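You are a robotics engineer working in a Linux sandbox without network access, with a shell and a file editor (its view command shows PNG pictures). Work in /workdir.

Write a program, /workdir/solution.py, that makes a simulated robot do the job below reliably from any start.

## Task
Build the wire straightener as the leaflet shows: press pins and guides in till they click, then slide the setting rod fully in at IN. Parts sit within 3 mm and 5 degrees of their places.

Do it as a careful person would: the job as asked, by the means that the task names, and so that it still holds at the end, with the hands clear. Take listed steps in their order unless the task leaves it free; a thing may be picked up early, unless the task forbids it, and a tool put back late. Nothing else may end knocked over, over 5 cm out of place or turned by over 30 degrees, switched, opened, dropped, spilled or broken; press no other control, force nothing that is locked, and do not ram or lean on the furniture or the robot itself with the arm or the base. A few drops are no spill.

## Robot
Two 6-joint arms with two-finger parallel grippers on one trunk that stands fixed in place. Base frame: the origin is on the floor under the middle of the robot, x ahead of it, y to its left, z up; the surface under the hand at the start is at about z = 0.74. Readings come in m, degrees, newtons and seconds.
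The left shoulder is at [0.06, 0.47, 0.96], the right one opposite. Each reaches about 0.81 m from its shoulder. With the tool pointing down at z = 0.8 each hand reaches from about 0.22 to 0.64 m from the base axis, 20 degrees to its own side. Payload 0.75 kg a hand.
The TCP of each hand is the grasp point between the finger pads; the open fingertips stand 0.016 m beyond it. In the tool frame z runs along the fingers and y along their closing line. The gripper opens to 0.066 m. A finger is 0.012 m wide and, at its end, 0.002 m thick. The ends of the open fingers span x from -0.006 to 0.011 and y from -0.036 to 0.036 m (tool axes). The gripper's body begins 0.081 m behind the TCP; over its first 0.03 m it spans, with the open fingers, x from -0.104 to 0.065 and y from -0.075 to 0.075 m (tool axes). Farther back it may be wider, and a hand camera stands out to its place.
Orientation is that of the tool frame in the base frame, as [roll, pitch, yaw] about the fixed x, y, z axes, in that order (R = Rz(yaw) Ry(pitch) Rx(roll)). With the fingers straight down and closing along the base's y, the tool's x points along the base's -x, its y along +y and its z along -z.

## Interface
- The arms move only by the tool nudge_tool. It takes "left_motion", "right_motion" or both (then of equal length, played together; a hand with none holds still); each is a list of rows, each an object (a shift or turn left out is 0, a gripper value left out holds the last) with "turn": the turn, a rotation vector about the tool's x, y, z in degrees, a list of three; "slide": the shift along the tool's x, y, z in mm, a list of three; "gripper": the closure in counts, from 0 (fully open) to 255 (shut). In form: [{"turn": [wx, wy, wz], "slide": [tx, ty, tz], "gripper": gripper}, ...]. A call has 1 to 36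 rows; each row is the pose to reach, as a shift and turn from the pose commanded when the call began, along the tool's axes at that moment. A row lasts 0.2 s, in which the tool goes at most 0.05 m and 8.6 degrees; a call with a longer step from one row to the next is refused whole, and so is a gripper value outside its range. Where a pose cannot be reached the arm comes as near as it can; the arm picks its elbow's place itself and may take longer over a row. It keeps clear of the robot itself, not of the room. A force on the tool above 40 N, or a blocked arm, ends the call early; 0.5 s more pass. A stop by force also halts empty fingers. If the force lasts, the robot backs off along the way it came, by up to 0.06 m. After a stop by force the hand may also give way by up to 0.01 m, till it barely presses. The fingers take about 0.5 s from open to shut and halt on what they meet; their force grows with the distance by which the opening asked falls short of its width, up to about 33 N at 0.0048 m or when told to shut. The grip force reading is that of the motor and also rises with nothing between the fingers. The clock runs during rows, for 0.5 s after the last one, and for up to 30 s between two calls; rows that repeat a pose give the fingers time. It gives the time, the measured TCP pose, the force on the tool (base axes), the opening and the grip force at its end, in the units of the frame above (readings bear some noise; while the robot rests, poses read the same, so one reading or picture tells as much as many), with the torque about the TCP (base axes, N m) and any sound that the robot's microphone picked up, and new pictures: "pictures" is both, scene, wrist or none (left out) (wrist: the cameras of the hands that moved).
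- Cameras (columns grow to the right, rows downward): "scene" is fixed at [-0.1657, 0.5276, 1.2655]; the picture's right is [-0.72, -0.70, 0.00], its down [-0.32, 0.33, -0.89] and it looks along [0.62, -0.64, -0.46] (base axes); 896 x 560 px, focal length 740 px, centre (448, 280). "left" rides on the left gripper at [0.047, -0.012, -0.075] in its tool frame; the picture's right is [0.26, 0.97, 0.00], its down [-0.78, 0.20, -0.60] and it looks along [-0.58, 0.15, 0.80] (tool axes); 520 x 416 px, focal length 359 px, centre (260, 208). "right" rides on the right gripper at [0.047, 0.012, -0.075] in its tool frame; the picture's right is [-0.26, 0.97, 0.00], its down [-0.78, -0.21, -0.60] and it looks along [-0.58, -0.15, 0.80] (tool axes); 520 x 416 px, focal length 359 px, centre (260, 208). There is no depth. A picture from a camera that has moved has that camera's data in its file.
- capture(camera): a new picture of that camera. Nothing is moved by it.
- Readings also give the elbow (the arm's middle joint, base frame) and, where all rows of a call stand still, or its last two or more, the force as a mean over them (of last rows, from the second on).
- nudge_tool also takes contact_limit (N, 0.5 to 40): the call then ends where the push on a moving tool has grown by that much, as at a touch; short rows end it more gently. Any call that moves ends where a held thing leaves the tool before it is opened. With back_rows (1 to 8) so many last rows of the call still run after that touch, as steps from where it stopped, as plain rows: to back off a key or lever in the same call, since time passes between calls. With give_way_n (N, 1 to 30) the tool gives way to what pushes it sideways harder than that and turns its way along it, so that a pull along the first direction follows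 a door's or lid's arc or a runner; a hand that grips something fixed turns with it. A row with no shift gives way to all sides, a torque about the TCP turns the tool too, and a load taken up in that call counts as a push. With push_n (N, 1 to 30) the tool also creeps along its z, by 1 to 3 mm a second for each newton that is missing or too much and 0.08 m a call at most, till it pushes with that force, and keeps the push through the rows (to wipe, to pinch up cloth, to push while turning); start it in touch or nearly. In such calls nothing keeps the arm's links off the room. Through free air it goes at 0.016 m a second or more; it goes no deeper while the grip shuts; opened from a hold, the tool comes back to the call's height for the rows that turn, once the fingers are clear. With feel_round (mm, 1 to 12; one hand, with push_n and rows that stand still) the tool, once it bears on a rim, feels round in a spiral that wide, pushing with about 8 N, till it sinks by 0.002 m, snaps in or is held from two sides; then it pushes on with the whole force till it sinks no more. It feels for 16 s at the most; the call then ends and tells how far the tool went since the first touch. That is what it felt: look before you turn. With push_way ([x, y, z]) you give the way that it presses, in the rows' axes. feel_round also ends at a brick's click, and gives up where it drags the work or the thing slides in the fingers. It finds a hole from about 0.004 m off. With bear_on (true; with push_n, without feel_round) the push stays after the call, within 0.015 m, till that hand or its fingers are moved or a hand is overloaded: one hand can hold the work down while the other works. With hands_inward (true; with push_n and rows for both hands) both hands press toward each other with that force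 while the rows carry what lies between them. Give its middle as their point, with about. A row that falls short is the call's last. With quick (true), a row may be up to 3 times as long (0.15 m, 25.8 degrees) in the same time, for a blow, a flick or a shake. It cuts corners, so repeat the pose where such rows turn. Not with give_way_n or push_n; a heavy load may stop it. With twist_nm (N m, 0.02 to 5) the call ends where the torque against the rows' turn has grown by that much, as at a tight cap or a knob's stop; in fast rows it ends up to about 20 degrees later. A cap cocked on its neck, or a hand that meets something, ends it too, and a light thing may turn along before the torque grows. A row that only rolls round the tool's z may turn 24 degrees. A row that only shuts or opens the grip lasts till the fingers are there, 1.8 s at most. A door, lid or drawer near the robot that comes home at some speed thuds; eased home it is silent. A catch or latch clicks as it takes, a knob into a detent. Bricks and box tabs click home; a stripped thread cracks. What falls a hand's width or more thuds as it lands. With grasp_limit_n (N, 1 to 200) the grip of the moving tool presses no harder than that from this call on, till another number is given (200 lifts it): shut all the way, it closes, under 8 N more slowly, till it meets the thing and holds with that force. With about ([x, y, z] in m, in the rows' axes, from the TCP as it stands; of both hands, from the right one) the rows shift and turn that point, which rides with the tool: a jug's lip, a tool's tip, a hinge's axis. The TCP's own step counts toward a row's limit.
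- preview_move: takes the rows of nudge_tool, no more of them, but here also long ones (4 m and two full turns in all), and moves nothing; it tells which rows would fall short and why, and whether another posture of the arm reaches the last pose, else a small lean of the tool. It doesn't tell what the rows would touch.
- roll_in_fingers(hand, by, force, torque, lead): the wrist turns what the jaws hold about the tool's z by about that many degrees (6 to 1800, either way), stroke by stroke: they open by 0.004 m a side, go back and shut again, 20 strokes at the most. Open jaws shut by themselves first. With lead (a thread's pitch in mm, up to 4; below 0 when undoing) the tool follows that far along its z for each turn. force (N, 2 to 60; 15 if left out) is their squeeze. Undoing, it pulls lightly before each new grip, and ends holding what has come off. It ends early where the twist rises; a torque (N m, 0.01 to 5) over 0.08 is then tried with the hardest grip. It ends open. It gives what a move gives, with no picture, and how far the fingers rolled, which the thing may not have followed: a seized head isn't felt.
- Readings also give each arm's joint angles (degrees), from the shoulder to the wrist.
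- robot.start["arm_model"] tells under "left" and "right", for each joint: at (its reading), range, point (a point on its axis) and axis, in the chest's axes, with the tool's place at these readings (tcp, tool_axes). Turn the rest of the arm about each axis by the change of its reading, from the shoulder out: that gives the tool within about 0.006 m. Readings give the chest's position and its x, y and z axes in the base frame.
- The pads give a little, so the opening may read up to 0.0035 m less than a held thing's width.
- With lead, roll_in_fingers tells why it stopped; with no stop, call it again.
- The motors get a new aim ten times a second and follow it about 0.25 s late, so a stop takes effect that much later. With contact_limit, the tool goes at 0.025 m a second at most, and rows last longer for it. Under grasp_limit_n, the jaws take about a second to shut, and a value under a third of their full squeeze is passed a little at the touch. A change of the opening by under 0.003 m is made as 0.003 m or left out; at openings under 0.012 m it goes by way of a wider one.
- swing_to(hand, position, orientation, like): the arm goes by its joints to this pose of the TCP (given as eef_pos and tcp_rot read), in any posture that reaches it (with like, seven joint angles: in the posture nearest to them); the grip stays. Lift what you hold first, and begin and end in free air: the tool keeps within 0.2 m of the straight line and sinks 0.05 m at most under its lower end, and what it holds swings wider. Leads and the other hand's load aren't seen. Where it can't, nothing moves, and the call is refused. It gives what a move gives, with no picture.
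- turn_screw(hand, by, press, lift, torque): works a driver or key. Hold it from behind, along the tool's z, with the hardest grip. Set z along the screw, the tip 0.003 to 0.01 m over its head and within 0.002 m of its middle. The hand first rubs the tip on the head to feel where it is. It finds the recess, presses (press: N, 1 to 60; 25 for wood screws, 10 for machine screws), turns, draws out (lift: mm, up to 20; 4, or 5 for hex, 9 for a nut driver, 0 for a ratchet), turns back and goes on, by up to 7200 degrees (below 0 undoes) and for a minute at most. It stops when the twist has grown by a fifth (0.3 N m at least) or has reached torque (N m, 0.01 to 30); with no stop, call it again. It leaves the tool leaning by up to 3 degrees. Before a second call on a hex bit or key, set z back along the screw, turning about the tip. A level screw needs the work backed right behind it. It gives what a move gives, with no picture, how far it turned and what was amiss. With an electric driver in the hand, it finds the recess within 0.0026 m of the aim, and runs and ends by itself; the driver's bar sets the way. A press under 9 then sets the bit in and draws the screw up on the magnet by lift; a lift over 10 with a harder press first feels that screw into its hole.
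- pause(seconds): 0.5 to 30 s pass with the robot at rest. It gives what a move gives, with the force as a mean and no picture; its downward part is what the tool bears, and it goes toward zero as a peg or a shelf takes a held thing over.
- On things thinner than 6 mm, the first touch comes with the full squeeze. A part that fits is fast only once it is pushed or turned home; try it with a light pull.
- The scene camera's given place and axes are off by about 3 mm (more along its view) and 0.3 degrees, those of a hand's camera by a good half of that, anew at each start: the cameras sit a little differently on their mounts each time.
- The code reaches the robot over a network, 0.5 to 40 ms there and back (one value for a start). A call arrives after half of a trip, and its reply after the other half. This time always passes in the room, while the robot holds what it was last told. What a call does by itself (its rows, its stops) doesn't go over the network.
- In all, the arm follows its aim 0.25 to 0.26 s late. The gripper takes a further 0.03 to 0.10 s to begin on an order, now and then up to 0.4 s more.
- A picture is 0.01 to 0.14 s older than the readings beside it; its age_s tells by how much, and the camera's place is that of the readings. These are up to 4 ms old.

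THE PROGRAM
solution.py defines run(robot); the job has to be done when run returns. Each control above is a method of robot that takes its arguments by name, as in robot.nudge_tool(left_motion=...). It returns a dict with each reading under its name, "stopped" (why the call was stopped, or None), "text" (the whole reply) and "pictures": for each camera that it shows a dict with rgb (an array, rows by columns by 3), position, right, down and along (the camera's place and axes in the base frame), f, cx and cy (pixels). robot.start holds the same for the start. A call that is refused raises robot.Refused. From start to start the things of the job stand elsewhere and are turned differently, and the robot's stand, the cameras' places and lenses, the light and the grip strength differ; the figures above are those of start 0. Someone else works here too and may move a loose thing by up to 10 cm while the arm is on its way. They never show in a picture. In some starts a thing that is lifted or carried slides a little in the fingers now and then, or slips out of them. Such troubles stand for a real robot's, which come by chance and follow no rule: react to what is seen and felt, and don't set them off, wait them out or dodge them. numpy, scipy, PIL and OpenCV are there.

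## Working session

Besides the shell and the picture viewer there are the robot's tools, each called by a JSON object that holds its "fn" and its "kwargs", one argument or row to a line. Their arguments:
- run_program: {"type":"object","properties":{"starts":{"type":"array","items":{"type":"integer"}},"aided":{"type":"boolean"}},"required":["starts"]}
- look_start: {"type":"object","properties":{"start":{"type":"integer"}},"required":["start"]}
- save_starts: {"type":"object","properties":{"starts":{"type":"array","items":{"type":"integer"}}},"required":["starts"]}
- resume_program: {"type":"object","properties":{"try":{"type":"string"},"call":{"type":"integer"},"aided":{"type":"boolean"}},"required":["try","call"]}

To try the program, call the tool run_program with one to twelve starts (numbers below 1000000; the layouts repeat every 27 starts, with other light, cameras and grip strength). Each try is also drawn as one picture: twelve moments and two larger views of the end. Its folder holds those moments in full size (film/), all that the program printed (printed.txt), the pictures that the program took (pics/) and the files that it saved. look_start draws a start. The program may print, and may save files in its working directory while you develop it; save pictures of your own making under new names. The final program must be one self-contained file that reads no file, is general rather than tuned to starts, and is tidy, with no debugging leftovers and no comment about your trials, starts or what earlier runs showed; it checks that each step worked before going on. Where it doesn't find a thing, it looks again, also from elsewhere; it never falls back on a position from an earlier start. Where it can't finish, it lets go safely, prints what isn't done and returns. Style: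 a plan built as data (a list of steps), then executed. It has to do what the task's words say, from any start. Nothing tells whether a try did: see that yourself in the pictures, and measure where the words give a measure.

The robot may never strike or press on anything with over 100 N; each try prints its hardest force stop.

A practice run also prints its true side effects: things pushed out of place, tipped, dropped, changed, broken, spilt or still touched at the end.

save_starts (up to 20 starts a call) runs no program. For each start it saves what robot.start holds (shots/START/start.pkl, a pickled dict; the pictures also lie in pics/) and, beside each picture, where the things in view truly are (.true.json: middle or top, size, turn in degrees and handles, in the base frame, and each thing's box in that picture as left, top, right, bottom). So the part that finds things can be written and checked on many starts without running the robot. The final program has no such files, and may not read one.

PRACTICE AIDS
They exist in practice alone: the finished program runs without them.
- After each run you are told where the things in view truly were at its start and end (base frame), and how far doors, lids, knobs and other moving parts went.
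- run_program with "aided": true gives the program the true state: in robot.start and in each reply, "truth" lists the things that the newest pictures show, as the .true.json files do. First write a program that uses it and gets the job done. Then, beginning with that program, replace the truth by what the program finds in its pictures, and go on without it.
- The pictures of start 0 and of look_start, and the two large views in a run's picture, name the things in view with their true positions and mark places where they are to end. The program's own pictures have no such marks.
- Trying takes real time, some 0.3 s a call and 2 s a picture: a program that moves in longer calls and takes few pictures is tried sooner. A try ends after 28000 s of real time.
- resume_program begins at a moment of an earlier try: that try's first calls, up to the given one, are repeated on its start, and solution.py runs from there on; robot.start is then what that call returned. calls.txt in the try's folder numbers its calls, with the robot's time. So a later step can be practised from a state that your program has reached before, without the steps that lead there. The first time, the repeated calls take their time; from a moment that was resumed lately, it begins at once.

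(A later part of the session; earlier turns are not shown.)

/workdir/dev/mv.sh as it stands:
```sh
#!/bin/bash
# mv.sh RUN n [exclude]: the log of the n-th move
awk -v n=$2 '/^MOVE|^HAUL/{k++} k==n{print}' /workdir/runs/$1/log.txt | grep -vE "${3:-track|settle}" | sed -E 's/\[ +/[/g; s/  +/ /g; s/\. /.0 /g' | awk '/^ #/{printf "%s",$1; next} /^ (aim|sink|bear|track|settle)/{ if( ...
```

```bash
cd /workdir; cat src/z_run.py; dev/mv.sh 025_start1016 22 | cut -c1-220 | head -150
```

```text
# ------------------------------------------------------------------ the job

MOST_MOVES = 28   # for one seat, with those that mend setbacks
MOST_HAULS = 12


@dataclass(eq=False)
class Step:
    words: str
    action: Callable   # makes one move for a seat, or for the step if it has no seats
    seats: list = ()


class Builder(Fitter):
    """Works through the steps and mends what goes wrong."""

    def __init__(self, robot):
        super().__init__(robot)
        self.done = set()        # the finished steps among those without seats
        self.moves = Counter()   # made for each seat, for each step without seats, and with the bed
        self.tugged = set()      # the seats of pins that have drawn the bed since they were last pressed

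    def prepare(self, step):
        self.survey()
        self.done.add(step)

    def make_room(self, step):
        move = self.planner.clearing()
        if move:
            self.make(move)
        else:
            self.done.add(step)

    def make(self, move):
        """Picks a part up; tells whether it is still in hand and bound for the bed."""
        log('MOVE', move.thing.model.name, move.arm.hand, move.thing.place, 'final' if move.stop is None else place_of(move.stop), 'worth %.1f' % move.worth, 'tilt %.0f' % angle_between((move.thing.pose @ move.approach)[:3, Z], -UP), 't %.0f' % self.rig.reply['time_s'])  #DBG
        self.pick(move)
        if move.stop is not None:
            self.put_down(move.stop)
        return move.stop is None

    def fetch(self, seat):
        """Makes one move toward a seat; tells whether its part is in hand now."""
        if seat.model in (GUIDE, ROD) and self.moves[BED] < MOST_HAULS and self.planner.awkward(seat, self.scene.bed.pose):
            stretch = self.planner.haul()
            if stretch:
                self.haul(*stretch)
                return False
        return self.make(self.planner.plan(seat))

    def haul(self, move, beds):
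        """Draws the bed over the bench by a part that stands in it."""
        log('HAUL', move.thing.model.name, move.arm.hand, self.scene.bed.place, heading(self.scene.bed.pose[:3, X]), '->', place_of(beds[-1]), heading(beds[-1, :3, X]), 'worth %.1f' % move.worth, 'tilt %.0f' % angle_between((move.thing.pose @ move.approach)[:3, Z], -UP))  #DBG
        self.moves[BED] += 1
        arm = self.grasp(move, lambda thing, view: self.follow_bed(view)).arm
        grip = invert(self.scene.bed.pose) @ arm.tool()
        self.tugged = {PINS[0], PINS[-1]}
        came = self.rig.drag(arm, beds @ grip, PAD)
        self.scene.move_bed(arm.tool() @ invert(grip))
        self.let_go(arm, self.opening_for(arm, arm.tool(), move.width, move.thing))
        if not came:
            raise Setback("the bed does not follow the hand")
        self.find_bed()
        log('  hauled', self.scene.bed.place, heading(self.scene.bed.pose[:3, X]))  #DBG

    def stand_in(self, seat):
        """One move for an upright part; one that will not be pressed home is taken out again."""
        thing = self.scene.fitted.get(seat)
        if thing is None:
            if self.fetch(seat):
                self.set_in(seat)
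                self.park(self.other(self.rig.working))
        elif self.presses[thing] >= 3:
            self.scene.forget(thing)
            self.scene.loose.append(thing)
        elif not self.press(seat):
            raise Setback("the %s was not heard to go home" % seat.model.name)

    def confirm(self, step):
        """Presses the tugged pins again, and others too while fewer clicks have held than there are pins and guides."""
        fitted = self.scene.fitted
        seats = [seat for seat in GUIDES[::-1] + PINS if seat in fitted]
        due = [seat for seat in seats if seat in self.tugged or (self.rig.clicks < len(seats) and self.moves[step, seat] < 2)]
        if due:
            seat = min(due, key=lambda seat: self.moves[step, seat] + 2 * (fitted[seat] in self.clicked))
            self.moves[step, seat] += 1
            self.tugged.discard(seat)
            self.press(seat)
        else:
            self.done.add(step)

    def slide_in(self, seat):
        """One move for the rod."""
        thing = self.scene.fitted.get(seat)
        if thing is None:
            if self.fetch(seat):
                self.thread(seat)
        elif self.presses[thing] >= 3 or self.scene.left(seat) > seat.way[1]:
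            self.slide_anew(seat)
        else:
            self.push_home(seat)

    def find_bed(self):
        """Looks for the bed from several sides, and all over the bench if need be; gives close pictures of it."""
        scene, before = self.scene, self.scene.bed.place
        views = self.pictures_of(before, 3)
        if not scene.refind_bed(views) and not scene.refind_bed(self.tour(scene.middle)):
            raise Setback("the bed is not to be seen")
        return self.pictures_of(scene.bed.place, 3) if length(scene.bed.place - before) > 30.0 else views

    def audit(self, views, goal):
        """Checks what stands in the bed without having clicked, and whether a part has fallen into the goal."""
        scene, views = self.scene, self.anchored(views)
        guess = None
        if isinstance(goal, Seat) and goal not in scene.fitted and goal.model is not ROD:
            guess = scene.fitted[goal] = Thing(goal.model, scene.bed.pose @ goal.pose @ shift(z=goal.way[0]))
        for seat, thing in reversed(list(scene.fitted.items())):
            if (seat.clicks and seat in scene.seated) or any(top.under is seat for top in scene.fitted):
                continue
            found = self.measure(seat, views)
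            if views and found.support < 0.55 and (thing is not guess or seat.model is GUIDE):
                astray = self.astray(seat, views, found.pose)
                found = astray if astray.support > max(0.6, found.support + 0.1) and astray.count > 60 else found
            if found.support > (0.62 if thing is guess else 0.48) and found.count > 25:
                scene.loose = [other for other in scene.loose
                               if other.model is not seat.model or length(other.place - place_of(found.pose)) > 12.0]
                self.judge(seat, found.pose)
            elif found.count > 40 or seat not in scene.seated:
                scene.forget(thing)

    def review(self, views, *area):
        """Brings the map of the loose parts up to date; tells whether none is lost."""
        scene = self.scene
        scene.weed(views)
        if scene.missing(ROD):
            scene.stand = scene.find_block(STAND, views, BENCH) or scene.stand
            scene.find_rod(views)
        Search(scene, views, *area).run()
        log('REVIEW missing', [scene.missing(model) for model in KIT], 'bed', scene.bed.place, heading(scene.bed.pose[:3, X]))  #DBG
        return not any(map(scene.missing, KIT))

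    def recover(self, setback, goal):
        """Comes clear after a setback and looks about, farther afield if something is lost."""
        scene, missing = self.scene, isinstance(setback, Missing)
        place, *views = setback.args if missing else [self.rig.working.point(PAD)]
        self.planner.shunned += [] if missing else self.aimed
        self.aimed = []
        self.come_clear()
        if not any(map(parked, self.arms)):
            self.park_both()
        close = self.find_bed()
        self.audit(close, goal)
        views += close + (self.pictures_of(place, 3) if length((place - scene.bed.place)[:2]) > 70.0 else [])
        if not self.review(views, place, 140.0, 0.7):
            self.review(views + self.tour(scene.middle), scene.middle, 400.0)

    def pending(self, plan):
        """What is left of the steps: a seat that is begun comes first, then the far before the near."""
        def rank(seat):
            return (seat not in self.scene.fitted, -(self.scene.bed.pose @ seat.pose)[X, 3]) if self.scene else ()

        done = self.done | (self.scene.seated if self.scene else set())
        return [(step, goal) for step in plan for goal in sorted(step.seats, key=rank) or [step] if goal not in done]

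    def execute(self, plan):
        """Works through the steps, going back to any that has come undone."""
        setback = None
        while self.pending(plan):
            step, goal = self.pending(plan)[0]
            self.moves[goal] += 1
            if self.moves[goal] > (MOST_MOVES if self.scene else 3):
                break
            try:
                if setback and self.scene:
                    self.recover(setback, goal)
                else:
                    CHECKPOINT(self, goal)  #DBG
                    step.action(self, goal)
                setback = None
            except Setback as trouble:
                log('SETBACK', type(trouble).__name__, trouble.args[0])  #DBG
                setback = trouble

    def withdraw(self):
        """Leaves both hands empty and clear."""
        for _ in range(3):
            with suppress(Setback):
                if self.scene:
                    self.come_clear()
                return self.park_both()


PLAN = [Step("map the bench", Builder.prepare),
        Step("move parts away that the work would hem in", Builder.make_room),
        Step("set the five bushes into the bed", Builder.stand_in, BUSHES),
        Step("put a roller on each bush", Builder.stand_in, ROLLERS),
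        Step("press the five axle pins in till they click", Builder.stand_in, PINS),
        Step("press the two wire guides in till they click", Builder.stand_in, GUIDES),
        Step("make sure that all pins and guides have clicked", Builder.confirm),
        Step("slide the setting rod fully in at IN", Builder.slide_in, [WIRE_PATH]),
        Step("make sure that the rod has lifted no pin or guide", Builder.confirm)]


def run(robot):
    builder = Builder(robot)
    builder.execute(PLAN)
    builder.withdraw()
    left = Counter(step for step, _ in builder.pending(PLAN))
    for step, count in left.items():
        print("Not done: %s%s." % (step.words, " (%d left)" % count if len(step.seats) > 1 else ""))
    if not left:
        print("The wire straightener is built.")

MOVE rod left [369.5 235.5 769.8] final worth 16.5 tilt 14 t 1296 
 refit rod [0.2 -0.2 0.7] 0.87 99 #269
 gripped 11.2 of 13.0 from 33.0 [0.2 0.1 -0.6] 
 gauge [0.9 -0.0 -2.9 0.0 0.6 -0.3] 0.65 0.65 35 #270
 gauge [-0.2 -0.1 0.2 -0.0 0.7 0.0 ] 0.73 0.73 37 #271
 post across 2.59 shown 1.00 at 230 room 45 of 44 
 bed [-1.1 -1.2 -0.2 0.5 -0.1 0.2] 0.65 427 #272
 post across 2.22 shown 1.00 at 290 room 29 of 43 
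 bed [1.3 0.9 0.3 0.0 -0.1 -0.1] 0.67 563 #273
 gauge [0.3 -1.0 -0.6 0.0 1.2 -0.2] 0.62 0.62 134 #274#275
 ROD [210.0 3.4 1.5] tip [-32.1 -2.0 3.1] handle [-210.0 0.4 7.6] bed [491.7 162.9] 67.75 [-2.7, 8.1, 1.5] 
 bed [-0.1 0.1 0.1 -0.0 -0.2 -0.0 ] 0.67 562 #276
 gauge [0.2 -0.3 -0.0 0.0 0.0 -0.1] 0.65 0.65 136 #277#278
 ROD [205.8 1.1 0.6] tip [-27.8 -0.7 1.3] handle [-205.8 -1.4 3.3] bed [491.6 162.9] 67.72 [0.9, -1.7, 3.5] 
 bed [0.2 0.0 0.0 0.0 -0.0 -0.0 ] 0.69 569 #279
 gauge [-0.9 0.5 -0.1 0.0 -0.0 -0.0 ] 0.63 0.63 136 #280#281
 ROD [194.5 6.2 0.4] tip [-16.5 3.1 -5.5] handle [-194.5 4.2 -6.1] bed [491.7 163.1] 67.69 [4.6, -10.2, -5.2] 
 bed [-0.3 -0.1 0.1 -0.0 -0.0 0.0 ] 0.68 570 #282
 gauge [0.7 -0.3 0.1 -0.0 0.0 0.1] 0.66 0.66 138 #283#284
 ROD [180.0 3.2 0.5] tip [-2.0 0.3 -3.2] handle [-180.0 0.1 -4.7] bed [491.7 162.8] 67.71 [5.3, -13.3, -4.2] 
 bed [0.2 0.0 0.2 -0.0 -0.1 -0.0 ] 0.69 576 #285
 gauge [-1.6 -0.2 -0.2 0.0 -0.0 -0.0 ] 0.69 0.69 133 #286#287
 ROD [168.0 0.7 0.4] tip [10.0 -0.5 -0.5] handle [-168.0 0.4 -1.3] bed [491.8 163.0 ] 67.68 [4.7, -11.3, -3.9] 
 bed [-0.1 -0.0 -0.1 -0.0 0.1 0.0 ] 0.68 580 #288#289
 ROD [167.8 0.7 0.4] tip [10.1 -0.5 -0.5] handle [-167.8 0.6 -1.3] bed [491.7 162.9] 67.71 [4.7, -11.3, -3.9] 
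 bed [0.2 -0.1 0.3 -0.1 0.1 -0.0 ] 0.69 575 #290#291
 ROD [136.4 0.2 0.6] tip [41.6 0.1 -0.4] handle [-136.4 -1.2 1.1] bed [491.9 163.0 ] 67.67 [6.8, -12.4, -4.3] 
 bed [-0.4 -0.1 0.5 0.0 0.2 0.1] 0.68 578 #292#293
 ROD [103.9 0.6 0.0 ] tip [74.1 0.3 0.5] handle [-103.9 0.4 0.6] bed [491.8 162.6] 67.79 [5.8, -9.5, -5.1] 
 bed [0.1 0.4 0.7 0.1 0.2 0.1] 0.67 578 #294#295
 ROD [70.3 1.1 0.3] tip [107.7 -1.0 1.3] handle [-70.3 -0.4 0.6] bed [491.5 162.8] 67.93 [5.6, -8.8, -6.2] 
 bed [-0.1 -0.4 0.8 -0.1 0.3 -0.2] 0.68 505 #296#297
 ROD [44.6 0.6 0.1] tip [133.4 -0.6 0.1] handle [-44.6 -0.6 0.2] bed [491.8 162.5] 67.70 [3.9, -7.4, -4.2] 
 bed [-1.2 0.7 0.5 0.2 0.6 -0.0 ] 0.71 417 #298
 bed [1.2 -0.8 0.8 -0.1 0.1 0.1] 0.68 581 #299
 CHECK rod [45.4 0.4 0.3] 0.74 161 2 #300#301
POINT c924 t1367 ('rod', 17) done 17 
 bed [2.4 -0.5 -1.5 -0.1 0.4 -0.2] 0.64 193 #302
 PUSH 4.4 4.0 of 45.4 8.62 
 PUSH 8.7 10.7 of 45.4 7.45 
 PUSH 13.1 11.9 of 45.4 7.92 
 PUSH 17.4 15.9 of 45.4 8.00 
 PUSH 21.8 21.3 of 45.4 9.27 
 PUSH 26.1 26.5 of 45.4 9.49 
 PUSH 30.5 29.4 of 45.4 9.74 
 PUSH 34.8 34.5 of 45.4 9.12 
 PUSH 39.2 38.9 of 45.4 10.78 
 PUSH 43.5 44.2 of 45.4 10.50 
 PUSH 47.9 44.7 of 45.4 15.76 
 [heard: pop] 
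 bed [-2.7 1.7 -1.3 -0.5 -0.3 -1.0 ] 0.47 202 #303
 bed [-2.2 0.5 0.2 -0.1 0.0 0.0 ] 0.61 591 #304
 CHECK rod [3.7 0.2 0.3] 0.26 124 2 #305#306
SETBACK Missing [448.2 66.7 769.3] 
 refind bed [-2.1 0.1 0.2 0.1 -0.1 -0.2] 0.64 1902 
 bed [-0.1 0.6 0.5 -0.3 -0.3 0.4] 0.68 571 #307
 bed [-0.6 -0.6 1.5 -0.0 0.3 0.1] 0.71 655 #308
 bed [0.2 0.2 0.3 0.5 -0.2 -0.0 ] 0.65 694 #309
 CHECK rod [2.2 0.4 1.1] 0.31 153 3 #310#311#312
 ASTRAY [2.7 2.8 0.1] 0.29 167 #313#314#315
 search [425.2 58.7 750.0 ] 0.70 None 0.00 0 
 search [425.2 73.7 750.0 ] 0.70 None 0.00 0 
 search [434.2 46.7 750.0 ] 0.70 None 0.00 0 
 search [434.2 85.7 772.0 ] 0.70 None 0.00 0 
 search [437.2 82.7 750.0 ] 0.70 None 0.00 0 
 search [440.2 61.7 750.0 ] 0.70 None 0.00 0 
 search [449.2 43.7 750.0 ] 0.70 None 0.00 0 
 search [449.2 73.7 750.0 ] 0.70 None 0.00 0 
 search [449.2 79.7 772.0 ] 0.70 None 0.00 0 
 search [455.2 58.7 750.0 ] 0.70 None 0.00 0 
 search [464.2 70.7 750.0 ] 0.70 None 0.00 0 
 search [467.2 73.7 772.0 ] 0.70 None 0.00 0 
 search [470.2 55.7 750.0 ] 0.70 None 0.00 0 
 search [500.2 -67.3 766.0 ] 0.50 rod 0.72 100 
REVIEW missing [0, 0, 0, 0, 0] bed [488.4 159.9 762.0 ] 66.23 
POINT c959 t1432 ('rod', 17) done 17 
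```

```bash
cd /workdir; cat dev/ov.py; ls runs/025_start1016 | head; python dev/ov.py 025_start1016 302:200 303:200 304:200 305:200 306:200 307:200
```

```text
import sys,pickle,cv2,numpy as np,glob
# ov.py RUN n[:r] ... ; r=0 whole picture
d=sorted(glob.glob('/workdir/runs/%s*'%sys.argv[1]))[0]; ims=[]; S=416
for a in sys.argv[2:]:
    n,r=(list(map(int,a.split(':')))+[70])[:2]; tag,jpg,uv,ok,c=pickle.load(open(d+"/ov/%04d.pkl"%n,"rb"))[:5]; im=cv2.imdecode(jpg,1)
    if r==0: c=np.array(im.shape[1::-1])/2; r=im.shape[1]/2
    s=S/2/r; im=cv2.warpAffine(im,np.array([[s,0,(r-c[0])*s],[0,s,(r-c[1])*s]]),(S,S),flags=cv2.INTER_CUBIC)
    for p,g in zip((uv-c+r)*s,ok): cv2.circle(im,(int(round(p[0])),int(round(p[1]))),1,(0,255,0) if g else (255,0,255),-1)
    cv2.putText(im,'%d %s'%(n,tag),(3,15),0,.55,(0,255,255),2); ims.append(im)
k=min(4,len(ims)); ims+=[ims[0]*0]*(-len(ims)%k); cv2.imwrite('/workdir/dbg/a.png',np.vstack([np.hstack(ims[i:i+k]) for i in range(0,len(ims),k)]))
calls.pkl
calls.txt
film
film.png
lib.py
log.txt
map.pkl
ov
pics
points.pkl
```

View /workdir/dbg/a.png

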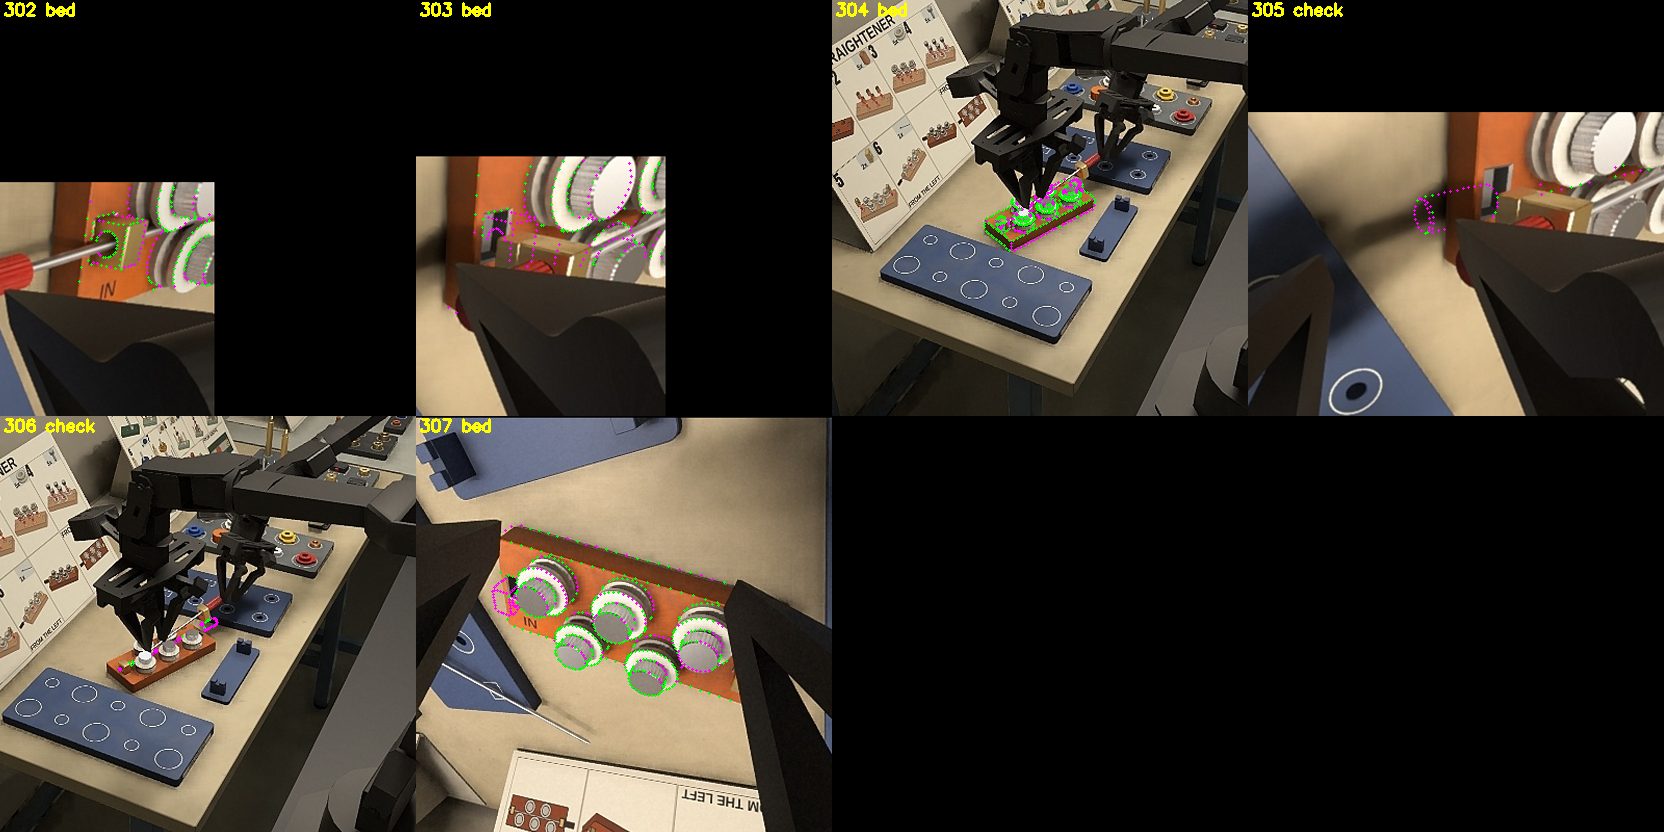

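```bash
cd /workdir; grep -n "POINT c9[25]" runs/025_start1016/log.txt; sed -n 1,60p dev/harness.py; ls runs/025_start1016/pics | sed -n 1,5p; ls runs/025_start1016/pics | wc -l; sed -n 924,945p runs/025_start1016/calls.txt
```

```text
158:POINT c95 t181 ('bush', 4) done 2
1311:POINT c924 t1367 ('rod', 17) done 17
1378:POINT c959 t1432 ('rod', 17) done 17
"""Development wrapper: logs, overlays, state dumps and resuming."""
import sys,pickle,time,traceback,os,types,shutil,glob
def load():
    lib=types.ModuleType('lib'); sys.modules['lib']=lib; src=open('/workdir/dev/lib.py').read(); open('lib.py','w').write(src); exec(compile(src,os.path.abspath('lib.py'),'exec'),lib.__dict__); return lib
class GiveUp(Exception): pass
def allseats(L): return L.BUSHES+L.ROLLERS+L.PINS+L.GUIDES+[L.WIRE_PATH]
class Proxy:
    def __init__(s,robot,st,start=None): s.r=robot; s.st=st; s.start=start or robot.start; s.Refused=robot.Refused
    def __getattr__(s,name):
        f=getattr(s.r,name)
        def g(**a):
            r=f(**a); s.st.count+=1
            for l in r.get('text','').split('\n'):
                if l.startswith('heard') or 'out of reach' in l or 'short' in l: print('      [%s]'%l[:200],file=s.st.f)
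            if r.get('stopped'): print('      [STOPPED %s]'%r['stopped'][:200],file=s.st.f)
            return r
        return g
def state(L,b):
    S=allseats(L); sc=b.scene; fit=list(sc.fitted.values())
    return dict(errors=[a.errors for a in b.arms],commands=[a.command for a in b.arms],sure=[a.reckoned for a in b.arms],joints=[a.joints for a in b.arms],tints=[b.tints.get(a) for a in b.arms+[None]],
      things=[(t.model.name,t.pose) for t in sc.things() if t not in fit],fitted=[(S.index(k),t.pose) for k,t in sc.fitted.items()],done=[S.index(k) for k in sc.seated],clicks=b.rig.clicks,scene_pose=b.calibration.scene_pose())
def restore(L,b,d):
    S=allseats(L); M={m.name:m for m in list(L.KIT)+[L.STATION,L.LEAFLET,L.STAND,L.BED]}
    sc=b.scene=L.Scene(L.np.array([P for n,P in d['things'] if n=='tray']))
    for n,P in d['things']:
        if n in('station','leaflet','stand','bed'): setattr(sc,n,L.Thing(M[n],P))
        elif n!='tray': sc.loose.append(L.Thing(M[n],P))
    sc.fitted={S[k]:L.Thing(S[k].model,P) for k,P in d['fitted']}; sc.seated={S[k] for k in d['done']}; b.done=set(L.PLAN[:1]); b.rig.clicks=d.get('clicks',0)
    for a,e,c,s,q in zip(b.arms,d['errors'],d['commands'],d['sure'],d['joints']): a.errors,a.command,a.reckoned,a.joints=e,c,99,q
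    b.tints=dict(zip(b.arms+[None],d['tints'])); b.calibration=types.SimpleNamespace(scene_pose=lambda:d['scene_pose'])
def attach(L,robot,cls=None):
    np,cv2=L.np,L.cv2; f=open('log.txt','w'); calls=[]; n=[0]; os.makedirs('ov',exist_ok=True); st=types.SimpleNamespace(b=None,calls=calls,f=f,count=0,points={})
    L.LOG.append(lambda *a:print(*(('%.2f'%x if isinstance(x,float) else x) for x in a),file=f,flush=True))
    def show(tag,views,model,pose,others):
        for view in views:
            e=L.sighted(model,pose,view,others); uv,nn=view.normals(*L.posed(pose,e))
            if len(e): off,cl=view.edge_search(uv,nn,1.5)
            else: off=cl=np.zeros(0)
            n[0]+=1; pickle.dump((tag,cv2.imencode('.jpg',view.rgb[...,::-1],[1,95])[1],uv,(cl>.25)&(abs(off)<1),view.project(L.place_of(pose)[None])[0],
                dict(cam=view.pose,f=view.focal,c=view.centre,pose=pose,model=getattr(model,'name','assembly'),joints=view.joints,hand=view.arm and view.arm.hand,opening=view.arm and view.arm.opening,blockers=[(s.corners.astype('f4'),s.planes.astype('f4')) for s in view.blockers])),open('ov/%04d.pkl'%n[0],'wb'))
            print('      #%d c%d'%(n[0],st.count),file=f)
    L.SHOW.append(show); play=L.Rig.play
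    def play2(self,arm,commands,opening=None,picture=False):
        q0=arm.joints.copy()
        try: return play(self,arm,commands,opening,picture)
        finally:
            r=self.reply; J=arm.jacobian(arm.joints); F=np.array(r[arm.hand+'_ft_force']); T=np.array(r[arm.hand+'_ft_torque'])
            calls.append((arm.hand,sys._getframe(1).f_code.co_name,sys._getframe(2).f_code.co_name,q0,np.array(commands)[-3:],arm.joints.copy(),J[:3].T@F*np.degrees(.001)+J[3:].T@T,F,bool(st.b and st.b.hold),st.count))
    L.Rig.play=play2
    start=None; found=None
    if robot.start['time_s']>1:
        for p in sorted(glob.glob('/workdir/runs/*/points.pkl')):
            for k,d in pickle.load(open(p,'rb')).items():
                if abs(d['time']-robot.start['time_s'])<15 and max(abs(np.subtract(robot.start[h+'_eef_pos'],d['eef'][h])).max() for h in('left','right'))<3e-4: found=(p,k,d)
        start=pickle.load(open(found[2]['origin'],'rb'))['start']; st.count=found[1]; print('RESUMED',found[:2],file=f)
    b=st.b=(cls or L.Builder)(Proxy(robot,st,start)); mb=b.map_bench; st.origin=None
    if found: restore(L,b,found[2]); b.rig.note(robot.start); b.rig.clicks=found[2].get('clicks',0); st.origin=found[2]['origin']; b.done|=set(L.PLAN[:2])
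    def m(views):
        b.scene=mb(views); dump(L,b,views,'map.pkl'); L.log('MAP missing',[b.scene.missing(m) for m in L.KIT],'bed',b.scene.bed.place,L.heading(b.scene.bed.pose[:3,0])); return b.scene
    b.map_bench=m
000_left.json
000_left.png
000_right.json
000_right.png
000_scene.json
638
924 1367.0 s nudge_tool
925 1368.0 s swing_to
926 1371.2 s nudge_tool
927 1372.2 s nudge_tool
928 1375.4 s nudge_tool
929 1377.0 s nudge_tool
930 1378.6 s nudge_tool
931 1379.7 s nudge_tool
932 1380.7 s nudge_tool
933 1381.7 s nudge_tool
934 1382.8 s nudge_tool
935 1384.0 s nudge_tool
936 1384.9 s nudge_tool
937 1385.9 s nudge_tool
938 1387.1 s nudge_tool
939 1388.2 s nudge_tool
940 1389.4 s nudge_tool
941 1390.3 s nudge_tool
942 1391.3 s nudge_tool
943 1392.3 s nudge_tool
944 1393.2 s nudge_tool
945 1394.0 s nudge_tool
```

```bash
cd /workdir; cat src/i_grips.py
```

```text
# ------------------------------------------------------------------ seats and grips

@dataclass(eq=False)
class Seat:
    """A place in the bed, which its part enters against the place's z."""
    model: Model
    pose: np.ndarray
    depth: float          # from where the part first meets the seat
    bite: float           # how far it has to sink from there to be caught
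    way: tuple            # distances from home at which the hand holds the part; at the first it lets go
    leeway: float         # up to which distance from home a part counts as being there
    under: object = None  # the seat that has to be filled before

    @property
    def clicks(self):
        return self.model in (PIN, GUIDE)

    @property
    def lift(self):
        return 20.0 + self.depth * self.pose[Z, Z]

    def stance(self, pose):
        """A part's distance from home, its miss at the seat's mouth and its tilt, from its pose in the bed."""
        local = invert(self.pose) @ pose
        mouth = self.model.shape.points[:, Z].min() + self.depth
        crossing = place_of(local) + local[:3, Z] * (mouth - local[Z, 3]) / local[Z, Z]
        return local[Z, 3], length(crossing[:2]), angle_between(local[:3, Z], UP)


BUSHES = [Seat(BUSH, shift(x, y, 6.0), 4.0, 2.4, (0.0,), 2.2) for x, y in HOLES]
ROLLERS = [Seat(ROLLER, bush.pose @ shift(z=1.5), 16.0, 3.4, (2.0,), 2.8, bush) for bush in BUSHES]
PINS = [Seat(PIN, roller.under.pose, 30.0, 3.4, (9.0,), 1.8, roller) for roller in ROLLERS]
GUIDES = [Seat(GUIDE, shift(x, 0.0, 3.0), 10.0, 5.0, (3.5,), 1.2) for x in SLOTS]
WIRE_PATH = Seat(ROD, shift(-100.0, 0.0, 7.5) @ turn(Y, -90), 178.0, 6.0, (42.0, 100.0, 156.0, 212.0), 2.0)


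@dataclass
class Grips:
    """Poses of the tool in a part's frame, and the turns that leave the part looking the same."""
    poses: np.ndarray
    widths: np.ndarray
    worth: np.ndarray
    seating: np.ndarray   # what a grip is worth for setting the part into the bed
    symmetries: np.ndarray


# Where a part may sit on the pads (tool x and z), and what that is worth.
PAD_PLACES = np.array([(3, 10, 0), (3, 12, -0.6), (3, 13.5, -1.0), (-0.5, 12, -2.5), (6.5, 12, -2.5)])
PAD = np.array([3.0, 0.0, 10.0])
FINGERTIP = lattice((-2.0, 8.5), (-2.0, 2.0), (16.0,))
NO = -np.inf
LIFT = 30.0
AWKWARD = 4.0   # with no better grip at a seat, the bed is moved

# Levels of care: the least worth of a grip, and the margin to obstacles (mm) and to the joints' ends (degrees).
CHOOSY, MAKESHIFT, TIGHT = (-1.5, 1.5), (NO, 1.5), (NO, -0.5)


def pinches(width, frame=np.eye(4), tilts=range(-180, 180, 15), worth=0.0, best=None):
    """Grips that close along the frame's y; with a best tilt they serve for seating too."""
    tilt, place = combinations(tilts, range(len(PAD_PLACES)))
    x, z, firmness = PAD_PLACES[place].T
    seating = np.full(len(tilt), NO) if best is None else worth + firmness - abs(tilt - best) / 25.0
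    return [frame @ turn(Y, 180 - tilt) @ shift(-x, 0.0, -z), np.full(len(tilt), width), worth + firmness, seating]


def from_above(width, lowest, frame=np.eye(4), worth=0.0):
    """Grips for seating, which keep the fingertips at a height in the part's frame."""
    poses, *rest = pinches(width, frame, range(-55, 61, 5), worth, 0.0)
    return [shift(z=lowest - carry(poses, FINGERTIP)[..., Z].min(-1)) @ poses, *rest]


def grips(spin, flips, *families):
    spins, flip = combinations(np.arange(0, 360, spin), flips)
    return Grips(*map(np.concatenate, zip(*families)), turn(X, flip) @ turn(Z, spins))


ACROSS = (-120, -105, -90, -75, 75, 90, 105, 120)
ENDWISE = turn(X, 90)
GRIPS = {
    BUSH: grips(10, (0, 180), from_above(16, -2.5), from_above(16, 2.0, worth=-2),
                pinches(16, tilts=ACROSS), pinches(20, ENDWISE, [0])),
    ROLLER: grips(10, (0, 180), from_above(34, -6.5), pinches(34, tilts=ACROSS),
                  pinches(34, shift(z=5), range(-45, 46, 15), -2), pinches(15, ENDWISE @ shift(z=9), [0])),
    PIN: grips(10, (0,), from_above(21.6, 10.5), pinches(21.6, shift(z=15), ACROSS),
               pinches(10, shift(z=-3), ACROSS + (-135, 135)), pinches(40, ENDWISE, [0]),
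               pinches(10, shift(z=15) @ ENDWISE @ shift(z=11.5), [0], -2)),
    GUIDE: grips(180, (0,), pinches(26.4, ENDWISE), pinches(26.4, shift(y=4) @ ENDWISE, range(-175, 180, 10), -2), *[
        family for width, frame in ((17.6, turn(Z, 0)), (12, turn(Z, 90))) for family in (
            from_above(width, 1.0, frame), from_above(width, 5.0, frame, -2), pinches(width, frame),
            pinches(width, frame @ shift(z=7), worth=-2), pinches(width, frame @ shift(z=-7), worth=-2))]),
    ROD: grips(10, (0,), pinches(13, shift(z=3), range(-105, -34, 5), best=-65.0),
               pinches(13, tilts=range(-135, 136, 15)))}
SKEWS = shift(*PAD) @ twist(np.pad(lattice((0, -18, 18), [0], (0, -18, 18)), ((0, 0), (3, 0)))) @ shift(*-PAD)


def levelled(model, pose):
    """A round part's pose, spun so that its y is level."""
    if model is GUIDE:
        return pose
    axis = pose[:3, Z]
    return shift(*place_of(pose)) @ turn(Z, heading(axis)) @ turn(Y, angle_between(axis, UP))


def ease(arm, tools, lift, margin):
    """How easily the arm takes each tool pose and lifts from it; NO where it cannot."""
    worth = np.where(tools[..., Z, Z] < -0.45, 3.0, NO)
    for rise in (0.0, lift):
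        open_ = worth > NO
        q = arm.joints_for(moved(tools[open_], rise * UP))
        liking = np.minimum(arm.leeway(q) / 4, 3.0 - abs(q[:, 3]) / 40)   # the forearm's roll is soft
        worth[open_] = np.where(arm.can_take(q, margin), np.minimum(worth[open_], liking), NO)
    return worth


BED_ENDS = lattice(SLOTS, [0], [0])
BED_RIM = rectangle(0, 0, -17, 90, 36, 8)[:, :3]
SWAY = 64.0   # the radius of gyration of the bed's friction on the bench


def towed(bed, pivots, ways, legs=6):
    """The bed's poses while a point of it is drawn along a way, for several such; it swings in like a trailer."""
    poses, hinge = [], shift(*pivots.T)
    for _ in range(legs):
        swing = np.cross(place_of(bed @ hinge) - place_of(bed), ways / legs)[:, Z] / (SWAY ** 2 + length(pivots) ** 2)
        bed = moved(bed @ hinge @ turn(Z, np.degrees(swing)) @ invert(hinge), ways / legs)
        poses.append(bed)
    return np.stack(poses, 1)


def apart(bed, other):
    """How far the bed's ends are from where they are at another pose, as a root mean square."""
    return length(length(carry(bed, BED_ENDS) - carry(other, BED_ENDS))) / np.sqrt(2)


def room_at(points, things):
    """For each set of points, how near it comes to some things."""
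    gaps = [solid.distance(points).min(-1) for thing in things for solid in thing.solids]
    return np.min([np.full(points.shape[:-2], np.inf), *gaps], 0)


@dataclass
class Move:
    """One hand takes a part to a pose."""
    worth: float
    arm: Arm
    thing: Thing
    approach: np.ndarray   # the tool in the part's frame as the fingers shut
    held: np.ndarray       # the part in the tool's frame after that
    width: float
    stop: np.ndarray       # where the part is put down on its way; None if it goes into the bed


# ------------------------------------------------------------------ planning

class Planner:
    """Chooses parts, hands and grips."""

    def __init__(self, arms, scene):
        self.arms, self.scene = arms, scene
        self.least, self.margin = CHOOSY
        self.shunned = []   # arms with tool poses that led to a setback

    def rate(self, arm, tools, widths, obstacles, lift):
        """Ease of each tool pose plus the room that the hand has there; NO where it does not fit."""
        worth = ease(arm, tools, lift, self.margin)
        widths = np.broadcast_to(widths, worth.shape)
        for width in np.unique(widths):
            for rise, extra, least, weight in ((1.5, 4, self.margin, 0.8), (1.5, 12, NO, 0.4), (15, 4, self.margin, 0.2)):
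                chosen = (worth > NO) & (widths == width)
                gaps = arm.gaps(moved(tools[chosen], rise * UP), width + extra, obstacles, 5.0)
                worth[chosen] += np.where(gaps > least, weight * np.clip(gaps, 0, 5), NO)
        for pose in (pose for owner, pose in self.shunned if owner is arm):
            alike = tools[..., :3, Z] @ pose[:3, Z] + abs(tools[..., :3, Y] @ pose[:3, Y]) > 1.85
            worth[alike & (length(place_of(tools) - place_of(pose)) < 25)] -= 4.0 if self.least == NO else np.inf
        return worth

    def along(self, arm, way, local, widths, lift):
        """The worth of tool poses in a part's frame all along a way: its poses, each with the things to ignore."""
        worth = np.full(local.shape[:-2], np.inf)
        widths = np.broadcast_to(widths, worth.shape)
        for pose, *without in way:
            open_ = worth > NO
            obstacles = self.scene.near(place_of(pose), 200.0, *without)
            worth[open_] = np.minimum(worth[open_], self.rate(arm, pose @ local[open_], widths[open_], obstacles, lift))
        return worth

    def options(self, arm, model, way, chosen=True, lift=LIFT, skew=np.eye(4), extra=0.0):
        """Each grip's worth on a part that goes a way, and the tool's pose in the part's frame."""
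        table = GRIPS[model]
        local = table.symmetries @ table.poses[:, None] @ skew
        chosen = chosen & (table.worth > self.least)
        worth = np.full(local.shape[:2], NO)
        worth[chosen] = self.along(arm, way, local[chosen], table.widths[chosen, None] + extra, lift)
        return worth.max(1), local[np.arange(len(local)), worth.argmax(1)]

    def picks(self, thing):
        """For each arm, the options on a loose part; a guide also squares itself in fingers that come askew."""
        clearance = self.scene.clearance(thing)
        thing.pose = moved(levelled(thing.model, thing.pose), -clearance * (abs(clearance) < 2.5) * UP)
        way = [(thing.pose, thing)]
        picks = {arm: self.options(arm, thing.model, way) for arm in self.arms}
        if thing.model is GUIDE and self.least == NO:
            for (arm, (worth, local)), skew in product(picks.items(), SKEWS[1:]):
                other, askew = self.options(arm, GUIDE, way, skew=skew, extra=4.0)
                better = other - 4.0 > worth
                worth[better], local[better] = other[better] - 4.0, askew[better]
        return picks

    def way_into(self, seat):
        rods = [thing for thing in self.scene.loose if thing.model is seat.model is ROD]
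        return [(self.scene.bed.pose @ seat.pose @ shift(z=left), *rods) for left in seat.way]

    def seatings(self, seat):
        """For each arm, each grip's worth at a seat."""
        table, way = GRIPS[seat.model], self.way_into(seat)
        last, *without = way[0]
        gaps = seat.model.shape.gaps(last @ shift(z=np.arange(0, max(seat.way[-1], seat.depth) + 8, 8)),
                                     self.scene.solids(*self.scene.work(), *without))
        blocked = gaps.min() < (4.0 if seat.model is ROD else 0.5)
        return {arm: table.seating + self.options(arm, seat.model, way, (table.seating > NO) & (not blocked), seat.lift)[0]
                for arm in self.arms}

    def direct(self, thing, picks, seatings, stop=None):
        moves, table = [], GRIPS[thing.model]
        for arm, (worth, local) in picks.items():
            best = np.argmax(worth + seatings[arm])
            moves.append(Move(worth[best] + seatings[arm][best], arm, thing, local[best],
                              invert(table.poses[best]), table.widths[best], stop))
        return max(moves, key=lambda move: move.worth)

    def delivery(self, arm, part, width, way, lift=LIFT):
        """The best turn of a part in hand, of those that leave it the same, for going a way; None if none does."""
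        turns = GRIPS[part.model].symmetries
        for self.least, self.margin in (MAKESHIFT, TIGHT):
            worth = self.along(arm, way, turns @ invert(part.pose), width, lift)
            if worth.max() > NO:
                return turns[worth.argmax()]
        return None

    def free_spots(self, *without):
        """Level places with room around them, and how much."""
        scene = self.scene
        spots = scene.middle + lattice(np.arange(-200, 201, 10), np.arange(-300, 301, 10), [0])
        spots[:, Z] = scene.ground(spots)
        room = np.where(scene.ours(spots, 45.0) & np.isin(spots[:, Z], (BENCH, TRAY_TOP))
                        & (scene.ground(spots[:, None] + square(24, 24)) == spots[:, Z:]).all(1), 60.0, 0.0)
        for solid in scene.solids(*without):
            higher = solid.corners[:, Z].max() > spots[:, Z] + 1
            room[higher] = np.minimum(room[higher], solid.distance(spots[higher] + 10 * UP))
        for socket in carry(scene.trays[1].pose, np.pad(PIN_SOCKETS, ((0, 0), (0, 1)))):
            room[length(spots - socket) < 30] = 0.0
        chosen = []
        for k in np.argsort(-room)[:np.count_nonzero(room > 26)]:
            if (length(spots[chosen] - spots[k]) > 35).all():
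                chosen.append(k)
        return spots[chosen], room[chosen]

    def has_room(self, model, poses, *without):
        """Which poses leave a part clear of other things, with all of it over one top and away from the bench's edge."""
        points = carry(poses, model.shape.points[::3])
        grounds = self.scene.ground(points)
        return ((grounds == grounds[:, :1]).all(-1) & self.scene.ours(points, 15.0).all(-1)
                & (model.shape.gaps(moved(poses, 3.0 * UP), self.scene.solids(*without), 2.0) > 1.0))

    def stops(self, model, spots, *without):
        """For each steady way to lie: that pose, level poses at the spots to carry it, and their spots."""
        for height, tilt, roll, period in model.rests:
            if tilt != 180 and (model is not PIN or tilt):
                spot, yaw = combinations(np.arange(len(spots)), np.arange(0, period, 20))
                places = shift(*spots[spot].T) @ turn(Z, yaw)
                rest = shift(z=height) @ turn(Y, tilt) @ turn(Z, roll)
                fits = self.has_room(model, places @ rest, *without)
                yield rest, places[fits], spot[fits]

    def prospects(self, model, rest, stops, worths):
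        """For each stop, roughly the best that some arm makes of it with the grips it may use."""
        table = GRIPS[model]
        floor = [box((-500, 500), (-500, 500), (-50, 0))]
        best = np.full(len(stops), NO)
        for arm, worth in worths.items():
            kinds, spins = combinations(np.flatnonzero(worth > NO), np.arange(len(table.symmetries)))
            tools = rest @ table.symmetries[spins] @ table.poses[kinds]
            fine = tools[:, Z, Z] < -0.45
            for width in np.unique(table.widths[kinds]):
                chosen = fine & (table.widths[kinds] == width)
                fine[chosen] = arm.gaps(tools[chosen], width + 8, floor, 1.0) > 0.3
            ranked = np.flatnonzero(fine)[np.argsort(-worth[kinds[fine]])]
            ranked = ranked[::1 + len(ranked) * len(stops) // 30000]
            if ranked.size:
                ways = ease(arm, stops[:, None] @ tools[ranked], LIFT, self.margin) + worth[kinds[ranked]]
                best = np.maximum(best, ways.max(1))
        return best

    def by_way_of_stop(self, thing, picks, seatings=None):
        """The move to a place on the bench, from where the part can be seated if that is asked for."""
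        model, table = thing.model, GRIPS[thing.model]
        spots, room = self.free_spots(thing)
        firsts = {arm: worth + table.worth for arm, (worth, _) in picks.items()}
        stops = []
        for rest, places, spot in self.stops(model, spots, thing):
            worth = self.prospects(model, rest, places, firsts) + room[spot] / 15
            worth -= length(spots[spot] - thing.place) / 200 + 5.0 * (model in (BUSH, ROLLER)) * (rest[Z, Z] < 0.5)
            if seatings is not None:
                fine = worth > NO
                worth[fine] += self.prospects(model, rest, places[fine], seatings)
            for k in np.unique(spot[worth > NO]):
                best = np.argmax(np.where(spot == k, worth, NO))
                stops.append((worth[best], places[best] @ rest))
        moves = []
        for rough, stop in sorted(stops, key=lambda pair: -pair[0])[:12]:
            there = {arm: self.options(arm, model, [(stop, thing)], (firsts[arm] > NO) | (
                seatings is not None and seatings[arm] > NO)) for arm in self.arms}
            move = self.direct(thing, picks, {arm: table.worth + there[arm][0] for arm in self.arms}, stop)
            onward = 0.0 if seatings is None else self.direct(thing, there, seatings).worth
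            move.worth = (move.worth + onward + rough) / 3
            moves += [move] if move.worth > NO else []
            if len(moves) == 3:
                break
        return max(moves, key=lambda move: move.worth, default=None)

    def toward(self, seat):
        """Moves that take a part to a seat: straight there, by one stop, by two."""
        seatings, table = self.seatings(seat), GRIPS[seat.model]
        if max(worth.max() for worth in seatings.values()) == NO:
            return
        picks = {thing: self.picks(thing) for thing in self.scene.loose if thing.model is seat.model}
        move = max((self.direct(thing, picks[thing], seatings) for thing in picks), key=lambda move: move.worth)
        yield move if move.worth > NO else None
        firsts = {thing: max(worth.max() for worth, _ in picks[thing].values()) for thing in picks}
        things = [thing for thing in sorted(picks, key=firsts.get, reverse=True) if firsts[thing] > NO]
        for thing in things:
            yield self.by_way_of_stop(thing, picks[thing], seatings)
        steep = np.where(table.seating > table.worth - 1.85, table.worth, NO)
        for thing in things if self.least == NO else ():
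            yield self.by_way_of_stop(thing, picks[thing], dict.fromkeys(self.arms, steep))

    def plan(self, seat):
        """The next move toward filling a seat, if need be one that takes another part out of the way."""
        wanted = np.array([thing.place for thing in self.scene.loose if thing.model is seat.model])
        if not len(wanted):
            raise Missing(self.scene.bed.place)
        strays = [thing for thing in self.scene.loose if thing.place[Z] > BED_TOP
                  and BED_TOP in self.scene.ground(carry(thing.pose, thing.model.core))]
        for self.least, self.margin in (CHOOSY, MAKESHIFT, TIGHT):
            moves = chain((self.by_way_of_stop(stray, self.picks(stray)) for stray in strays), self.toward(seat))
            move = next(filter(None, moves), None)
            if move:
                return move
        for other in self.scene.loose:
            by_seat = length(place_of(self.scene.bed.pose @ seat.pose) - other.place) < 70
            by_part = other.model is not seat.model and length(wanted - other.place).min() < 70
            if other.model is not ROD and (by_seat or by_part):
                move = self.by_way_of_stop(other, self.picks(other))
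                if move:
                    return move
        raise Setback("no grip takes a %s to its seat" % seat.model.name)

    def clearing(self):
        """A move for a part by the bed that no grip could take once the bed has filled up, or None."""
        scene, (self.least, self.margin) = self.scene, MAKESHIFT
        for thing in scene.loose:
            if thing.model is not ROD and scene.bed.solids[0].distance(thing.place) < 90:
                picks, fitted = self.picks(thing), scene.fitted
                scene.fitted = {seat: Thing(seat.model, scene.bed.pose @ seat.pose) for seat in BUSHES
                                + ROLLERS * (thing.model is not BUSH) + PINS * (thing.model in (PIN, GUIDE))}
                hemmed = max(worth.max() for worth, _ in self.picks(thing).values()) == NO
                move = self.by_way_of_stop(thing, picks) if hemmed else None
                scene.fitted = fitted
                if move:
                    return move
        return None

    def any_stop(self, arm, part, width):
        """The nearest pose on the bench in which the hand can leave the part that it holds."""
        spots, _ = self.free_spots()
        as_held = shift(*-place_of(arm.tool() @ part.pose)) @ arm.tool() @ part.pose
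        as_held = moved(as_held, -carry(as_held, part.model.shape.points)[:, Z].min() * UP)
        spots = spots[np.argsort(length(spots - arm.point(PAD)))]
        lying, turns = [places @ rest for rest, places, _ in self.stops(part.model, spots)], GRIPS[part.model].symmetries
        as_held = moved(as_held, spots)
        for drop, stops in product((0.0, 3.0, 6.0), lying + [as_held[self.has_room(part.model, as_held)]]):
            stops = moved(stops, drop * UP)
            for stop in stops[(ease(arm, stops[:, None] @ turns @ invert(part.pose), LIFT, 4.0) > NO).any(-1)][:40]:
                if self.delivery(arm, part, width, [(stop,)]) is not None:
                    return stop
        raise Setback("there is no place to put the %s down" % part.model.name)

    def regrip(self, thing, way, arms):
        """The best grip of some arms on a part that stands in the bed, for taking it along a way."""
        table, (self.least, self.margin) = GRIPS[thing.model], MAKESHIFT
        picks = {arm: self.options(arm, thing.model, way, table.seating > NO, 20.0) for arm in arms}
        return self.direct(thing, picks, dict.fromkeys(self.arms, table.seating))

    def presser(self, seat):
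        """The arm, the tool's pose and its point with which the shut fingertips best press a part toward home."""
        thing, (self.least, self.margin) = self.scene.fitted[seat], MAKESHIFT
        tilt, lean, spin = combinations(np.arange(0, 61, 10), np.arange(0, 360, 20), np.arange(0, 360, 20))
        local = turn(Z, lean) @ turn(Y, 180 - tilt) @ turn(Z, spin)
        heights = carry(local, FINGERTIP)[..., Z]
        low = np.exp(heights.min(-1, keepdims=True) - heights)
        tips = low @ FINGERTIP / low.sum(-1, keepdims=True)
        local = shift(z=seat.model.shape.points[:, Z].max()) @ local @ shift(*-tips.T)
        way, tools, worth = [(thing.pose, thing), (self.scene.bed.pose @ seat.pose, thing)], thing.pose @ local, []
        for arm in self.arms:
            q = arm.joints_for(tools)
            twisting = np.cross(arm.frames(q)[1][:, :3, Z], tools[:, :3, Z]) @ thing.pose[:3, Z]   # the forearm's roll
            worth.append(self.along(arm, way, local, 0.0, LIFT) - tilt / 8
                         - np.nan_to_num(4.0 * abs(twisting) + abs(q - arm.joints).max(-1) / 100))
        if np.max(worth) == NO:
            raise Setback("the %s cannot be pressed" % thing.model.name)
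        hand, best = divmod(np.argmax(worth), len(tools))
        return self.arms[hand], tools[best], tips[best]

    def awkward(self, seat, bed):
        """Whether a seat is hard to get at with the bed at a pose, even with no part lying about."""
        trial = Planner(self.arms, self.scene.imagined(bed))
        trial.shunned = self.shunned
        return max(worth.max() for worth in trial.seatings(seat).values()) < AWKWARD

    def handy_pose(self):
        """The nearest pose for the bed, in the open between the trays, at which no empty seat is awkward."""
        scene = self.scene
        spots = scene.middle + lattice(np.arange(10, 80, 5), np.arange(-30, 31, 5), [12])
        room = room_at(spots[:, None], scene.furniture())
        x, y, _ = spots[np.argmax(np.minimum(room, 104) + 0.05 * room - 0.1 * spots[:, X])]
        nearer, yaw = combinations((0, 20), (-90, -75, -105, 55, 70, 120))
        poses = flat_pose(x - nearer, y, BED_TOP, yaw)
        for pose in poses[np.argsort(apart(poses, scene.bed.pose) + 20.0 * (yaw > 0))]:
            if room_at(carry(pose, BED_RIM), scene.furniture()) > 10.0 and not any(
                    self.awkward(seat, pose) for seat in GUIDES + [WIRE_PATH] if seat not in scene.fitted):
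                return pose
        return poses[0]

    def haul(self):
        """A grip on an end roller or its pin, and the bed's poses as it is drawn toward the handy pose; or None."""
        scene, goal = self.scene, self.handy_pose()
        end, hand, bearing, reach = combinations((0, -1), (0, 1), np.arange(0, 360, 15), (25, 45, 65))
        pivots = np.array([place_of(ROLLERS[k].pose) for k in end])
        beds = towed(scene.bed.pose, pivots, reach[:, None] * turn(Z, bearing)[:, :3, X])
        outward = heading(carry(scene.bed.pose, pivots) - np.array([arm.shoulder for arm in self.arms])[hand])
        strength = 1.0 - 0.8 * np.sin(np.radians(bearing - outward)) ** 4   # an arm is soft across its reach
        gains = strength * (apart(scene.bed.pose, goal) - apart(beds[:, -1], goal))
        for things, loss in ((scene.furniture(), np.inf), (scene.loose, 6.0)):
            least = min(5.0, room_at(carry(scene.bed.pose, BED_RIM), things) - 0.5)
            gains[room_at(carry(beds, BED_RIM), things).min(-1) < least] -= loss
        for k in np.argsort(-gains)[:np.count_nonzero(gains > 1.5)]:
            for seat, least in ((ROLLERS[end[k]], 2.5), (PINS[end[k]], 1.0)):   # drawn low down, the bed tips less
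                thing = scene.fitted[seat]
                way = [(thing.pose, thing)] + [(bed @ seat.pose, *scene.work()) for bed in beds[k]]
                move = self.regrip(thing, way, [self.arms[hand[k]]])
                if move.worth > least:
                    return move, beds[k]
        return None
```

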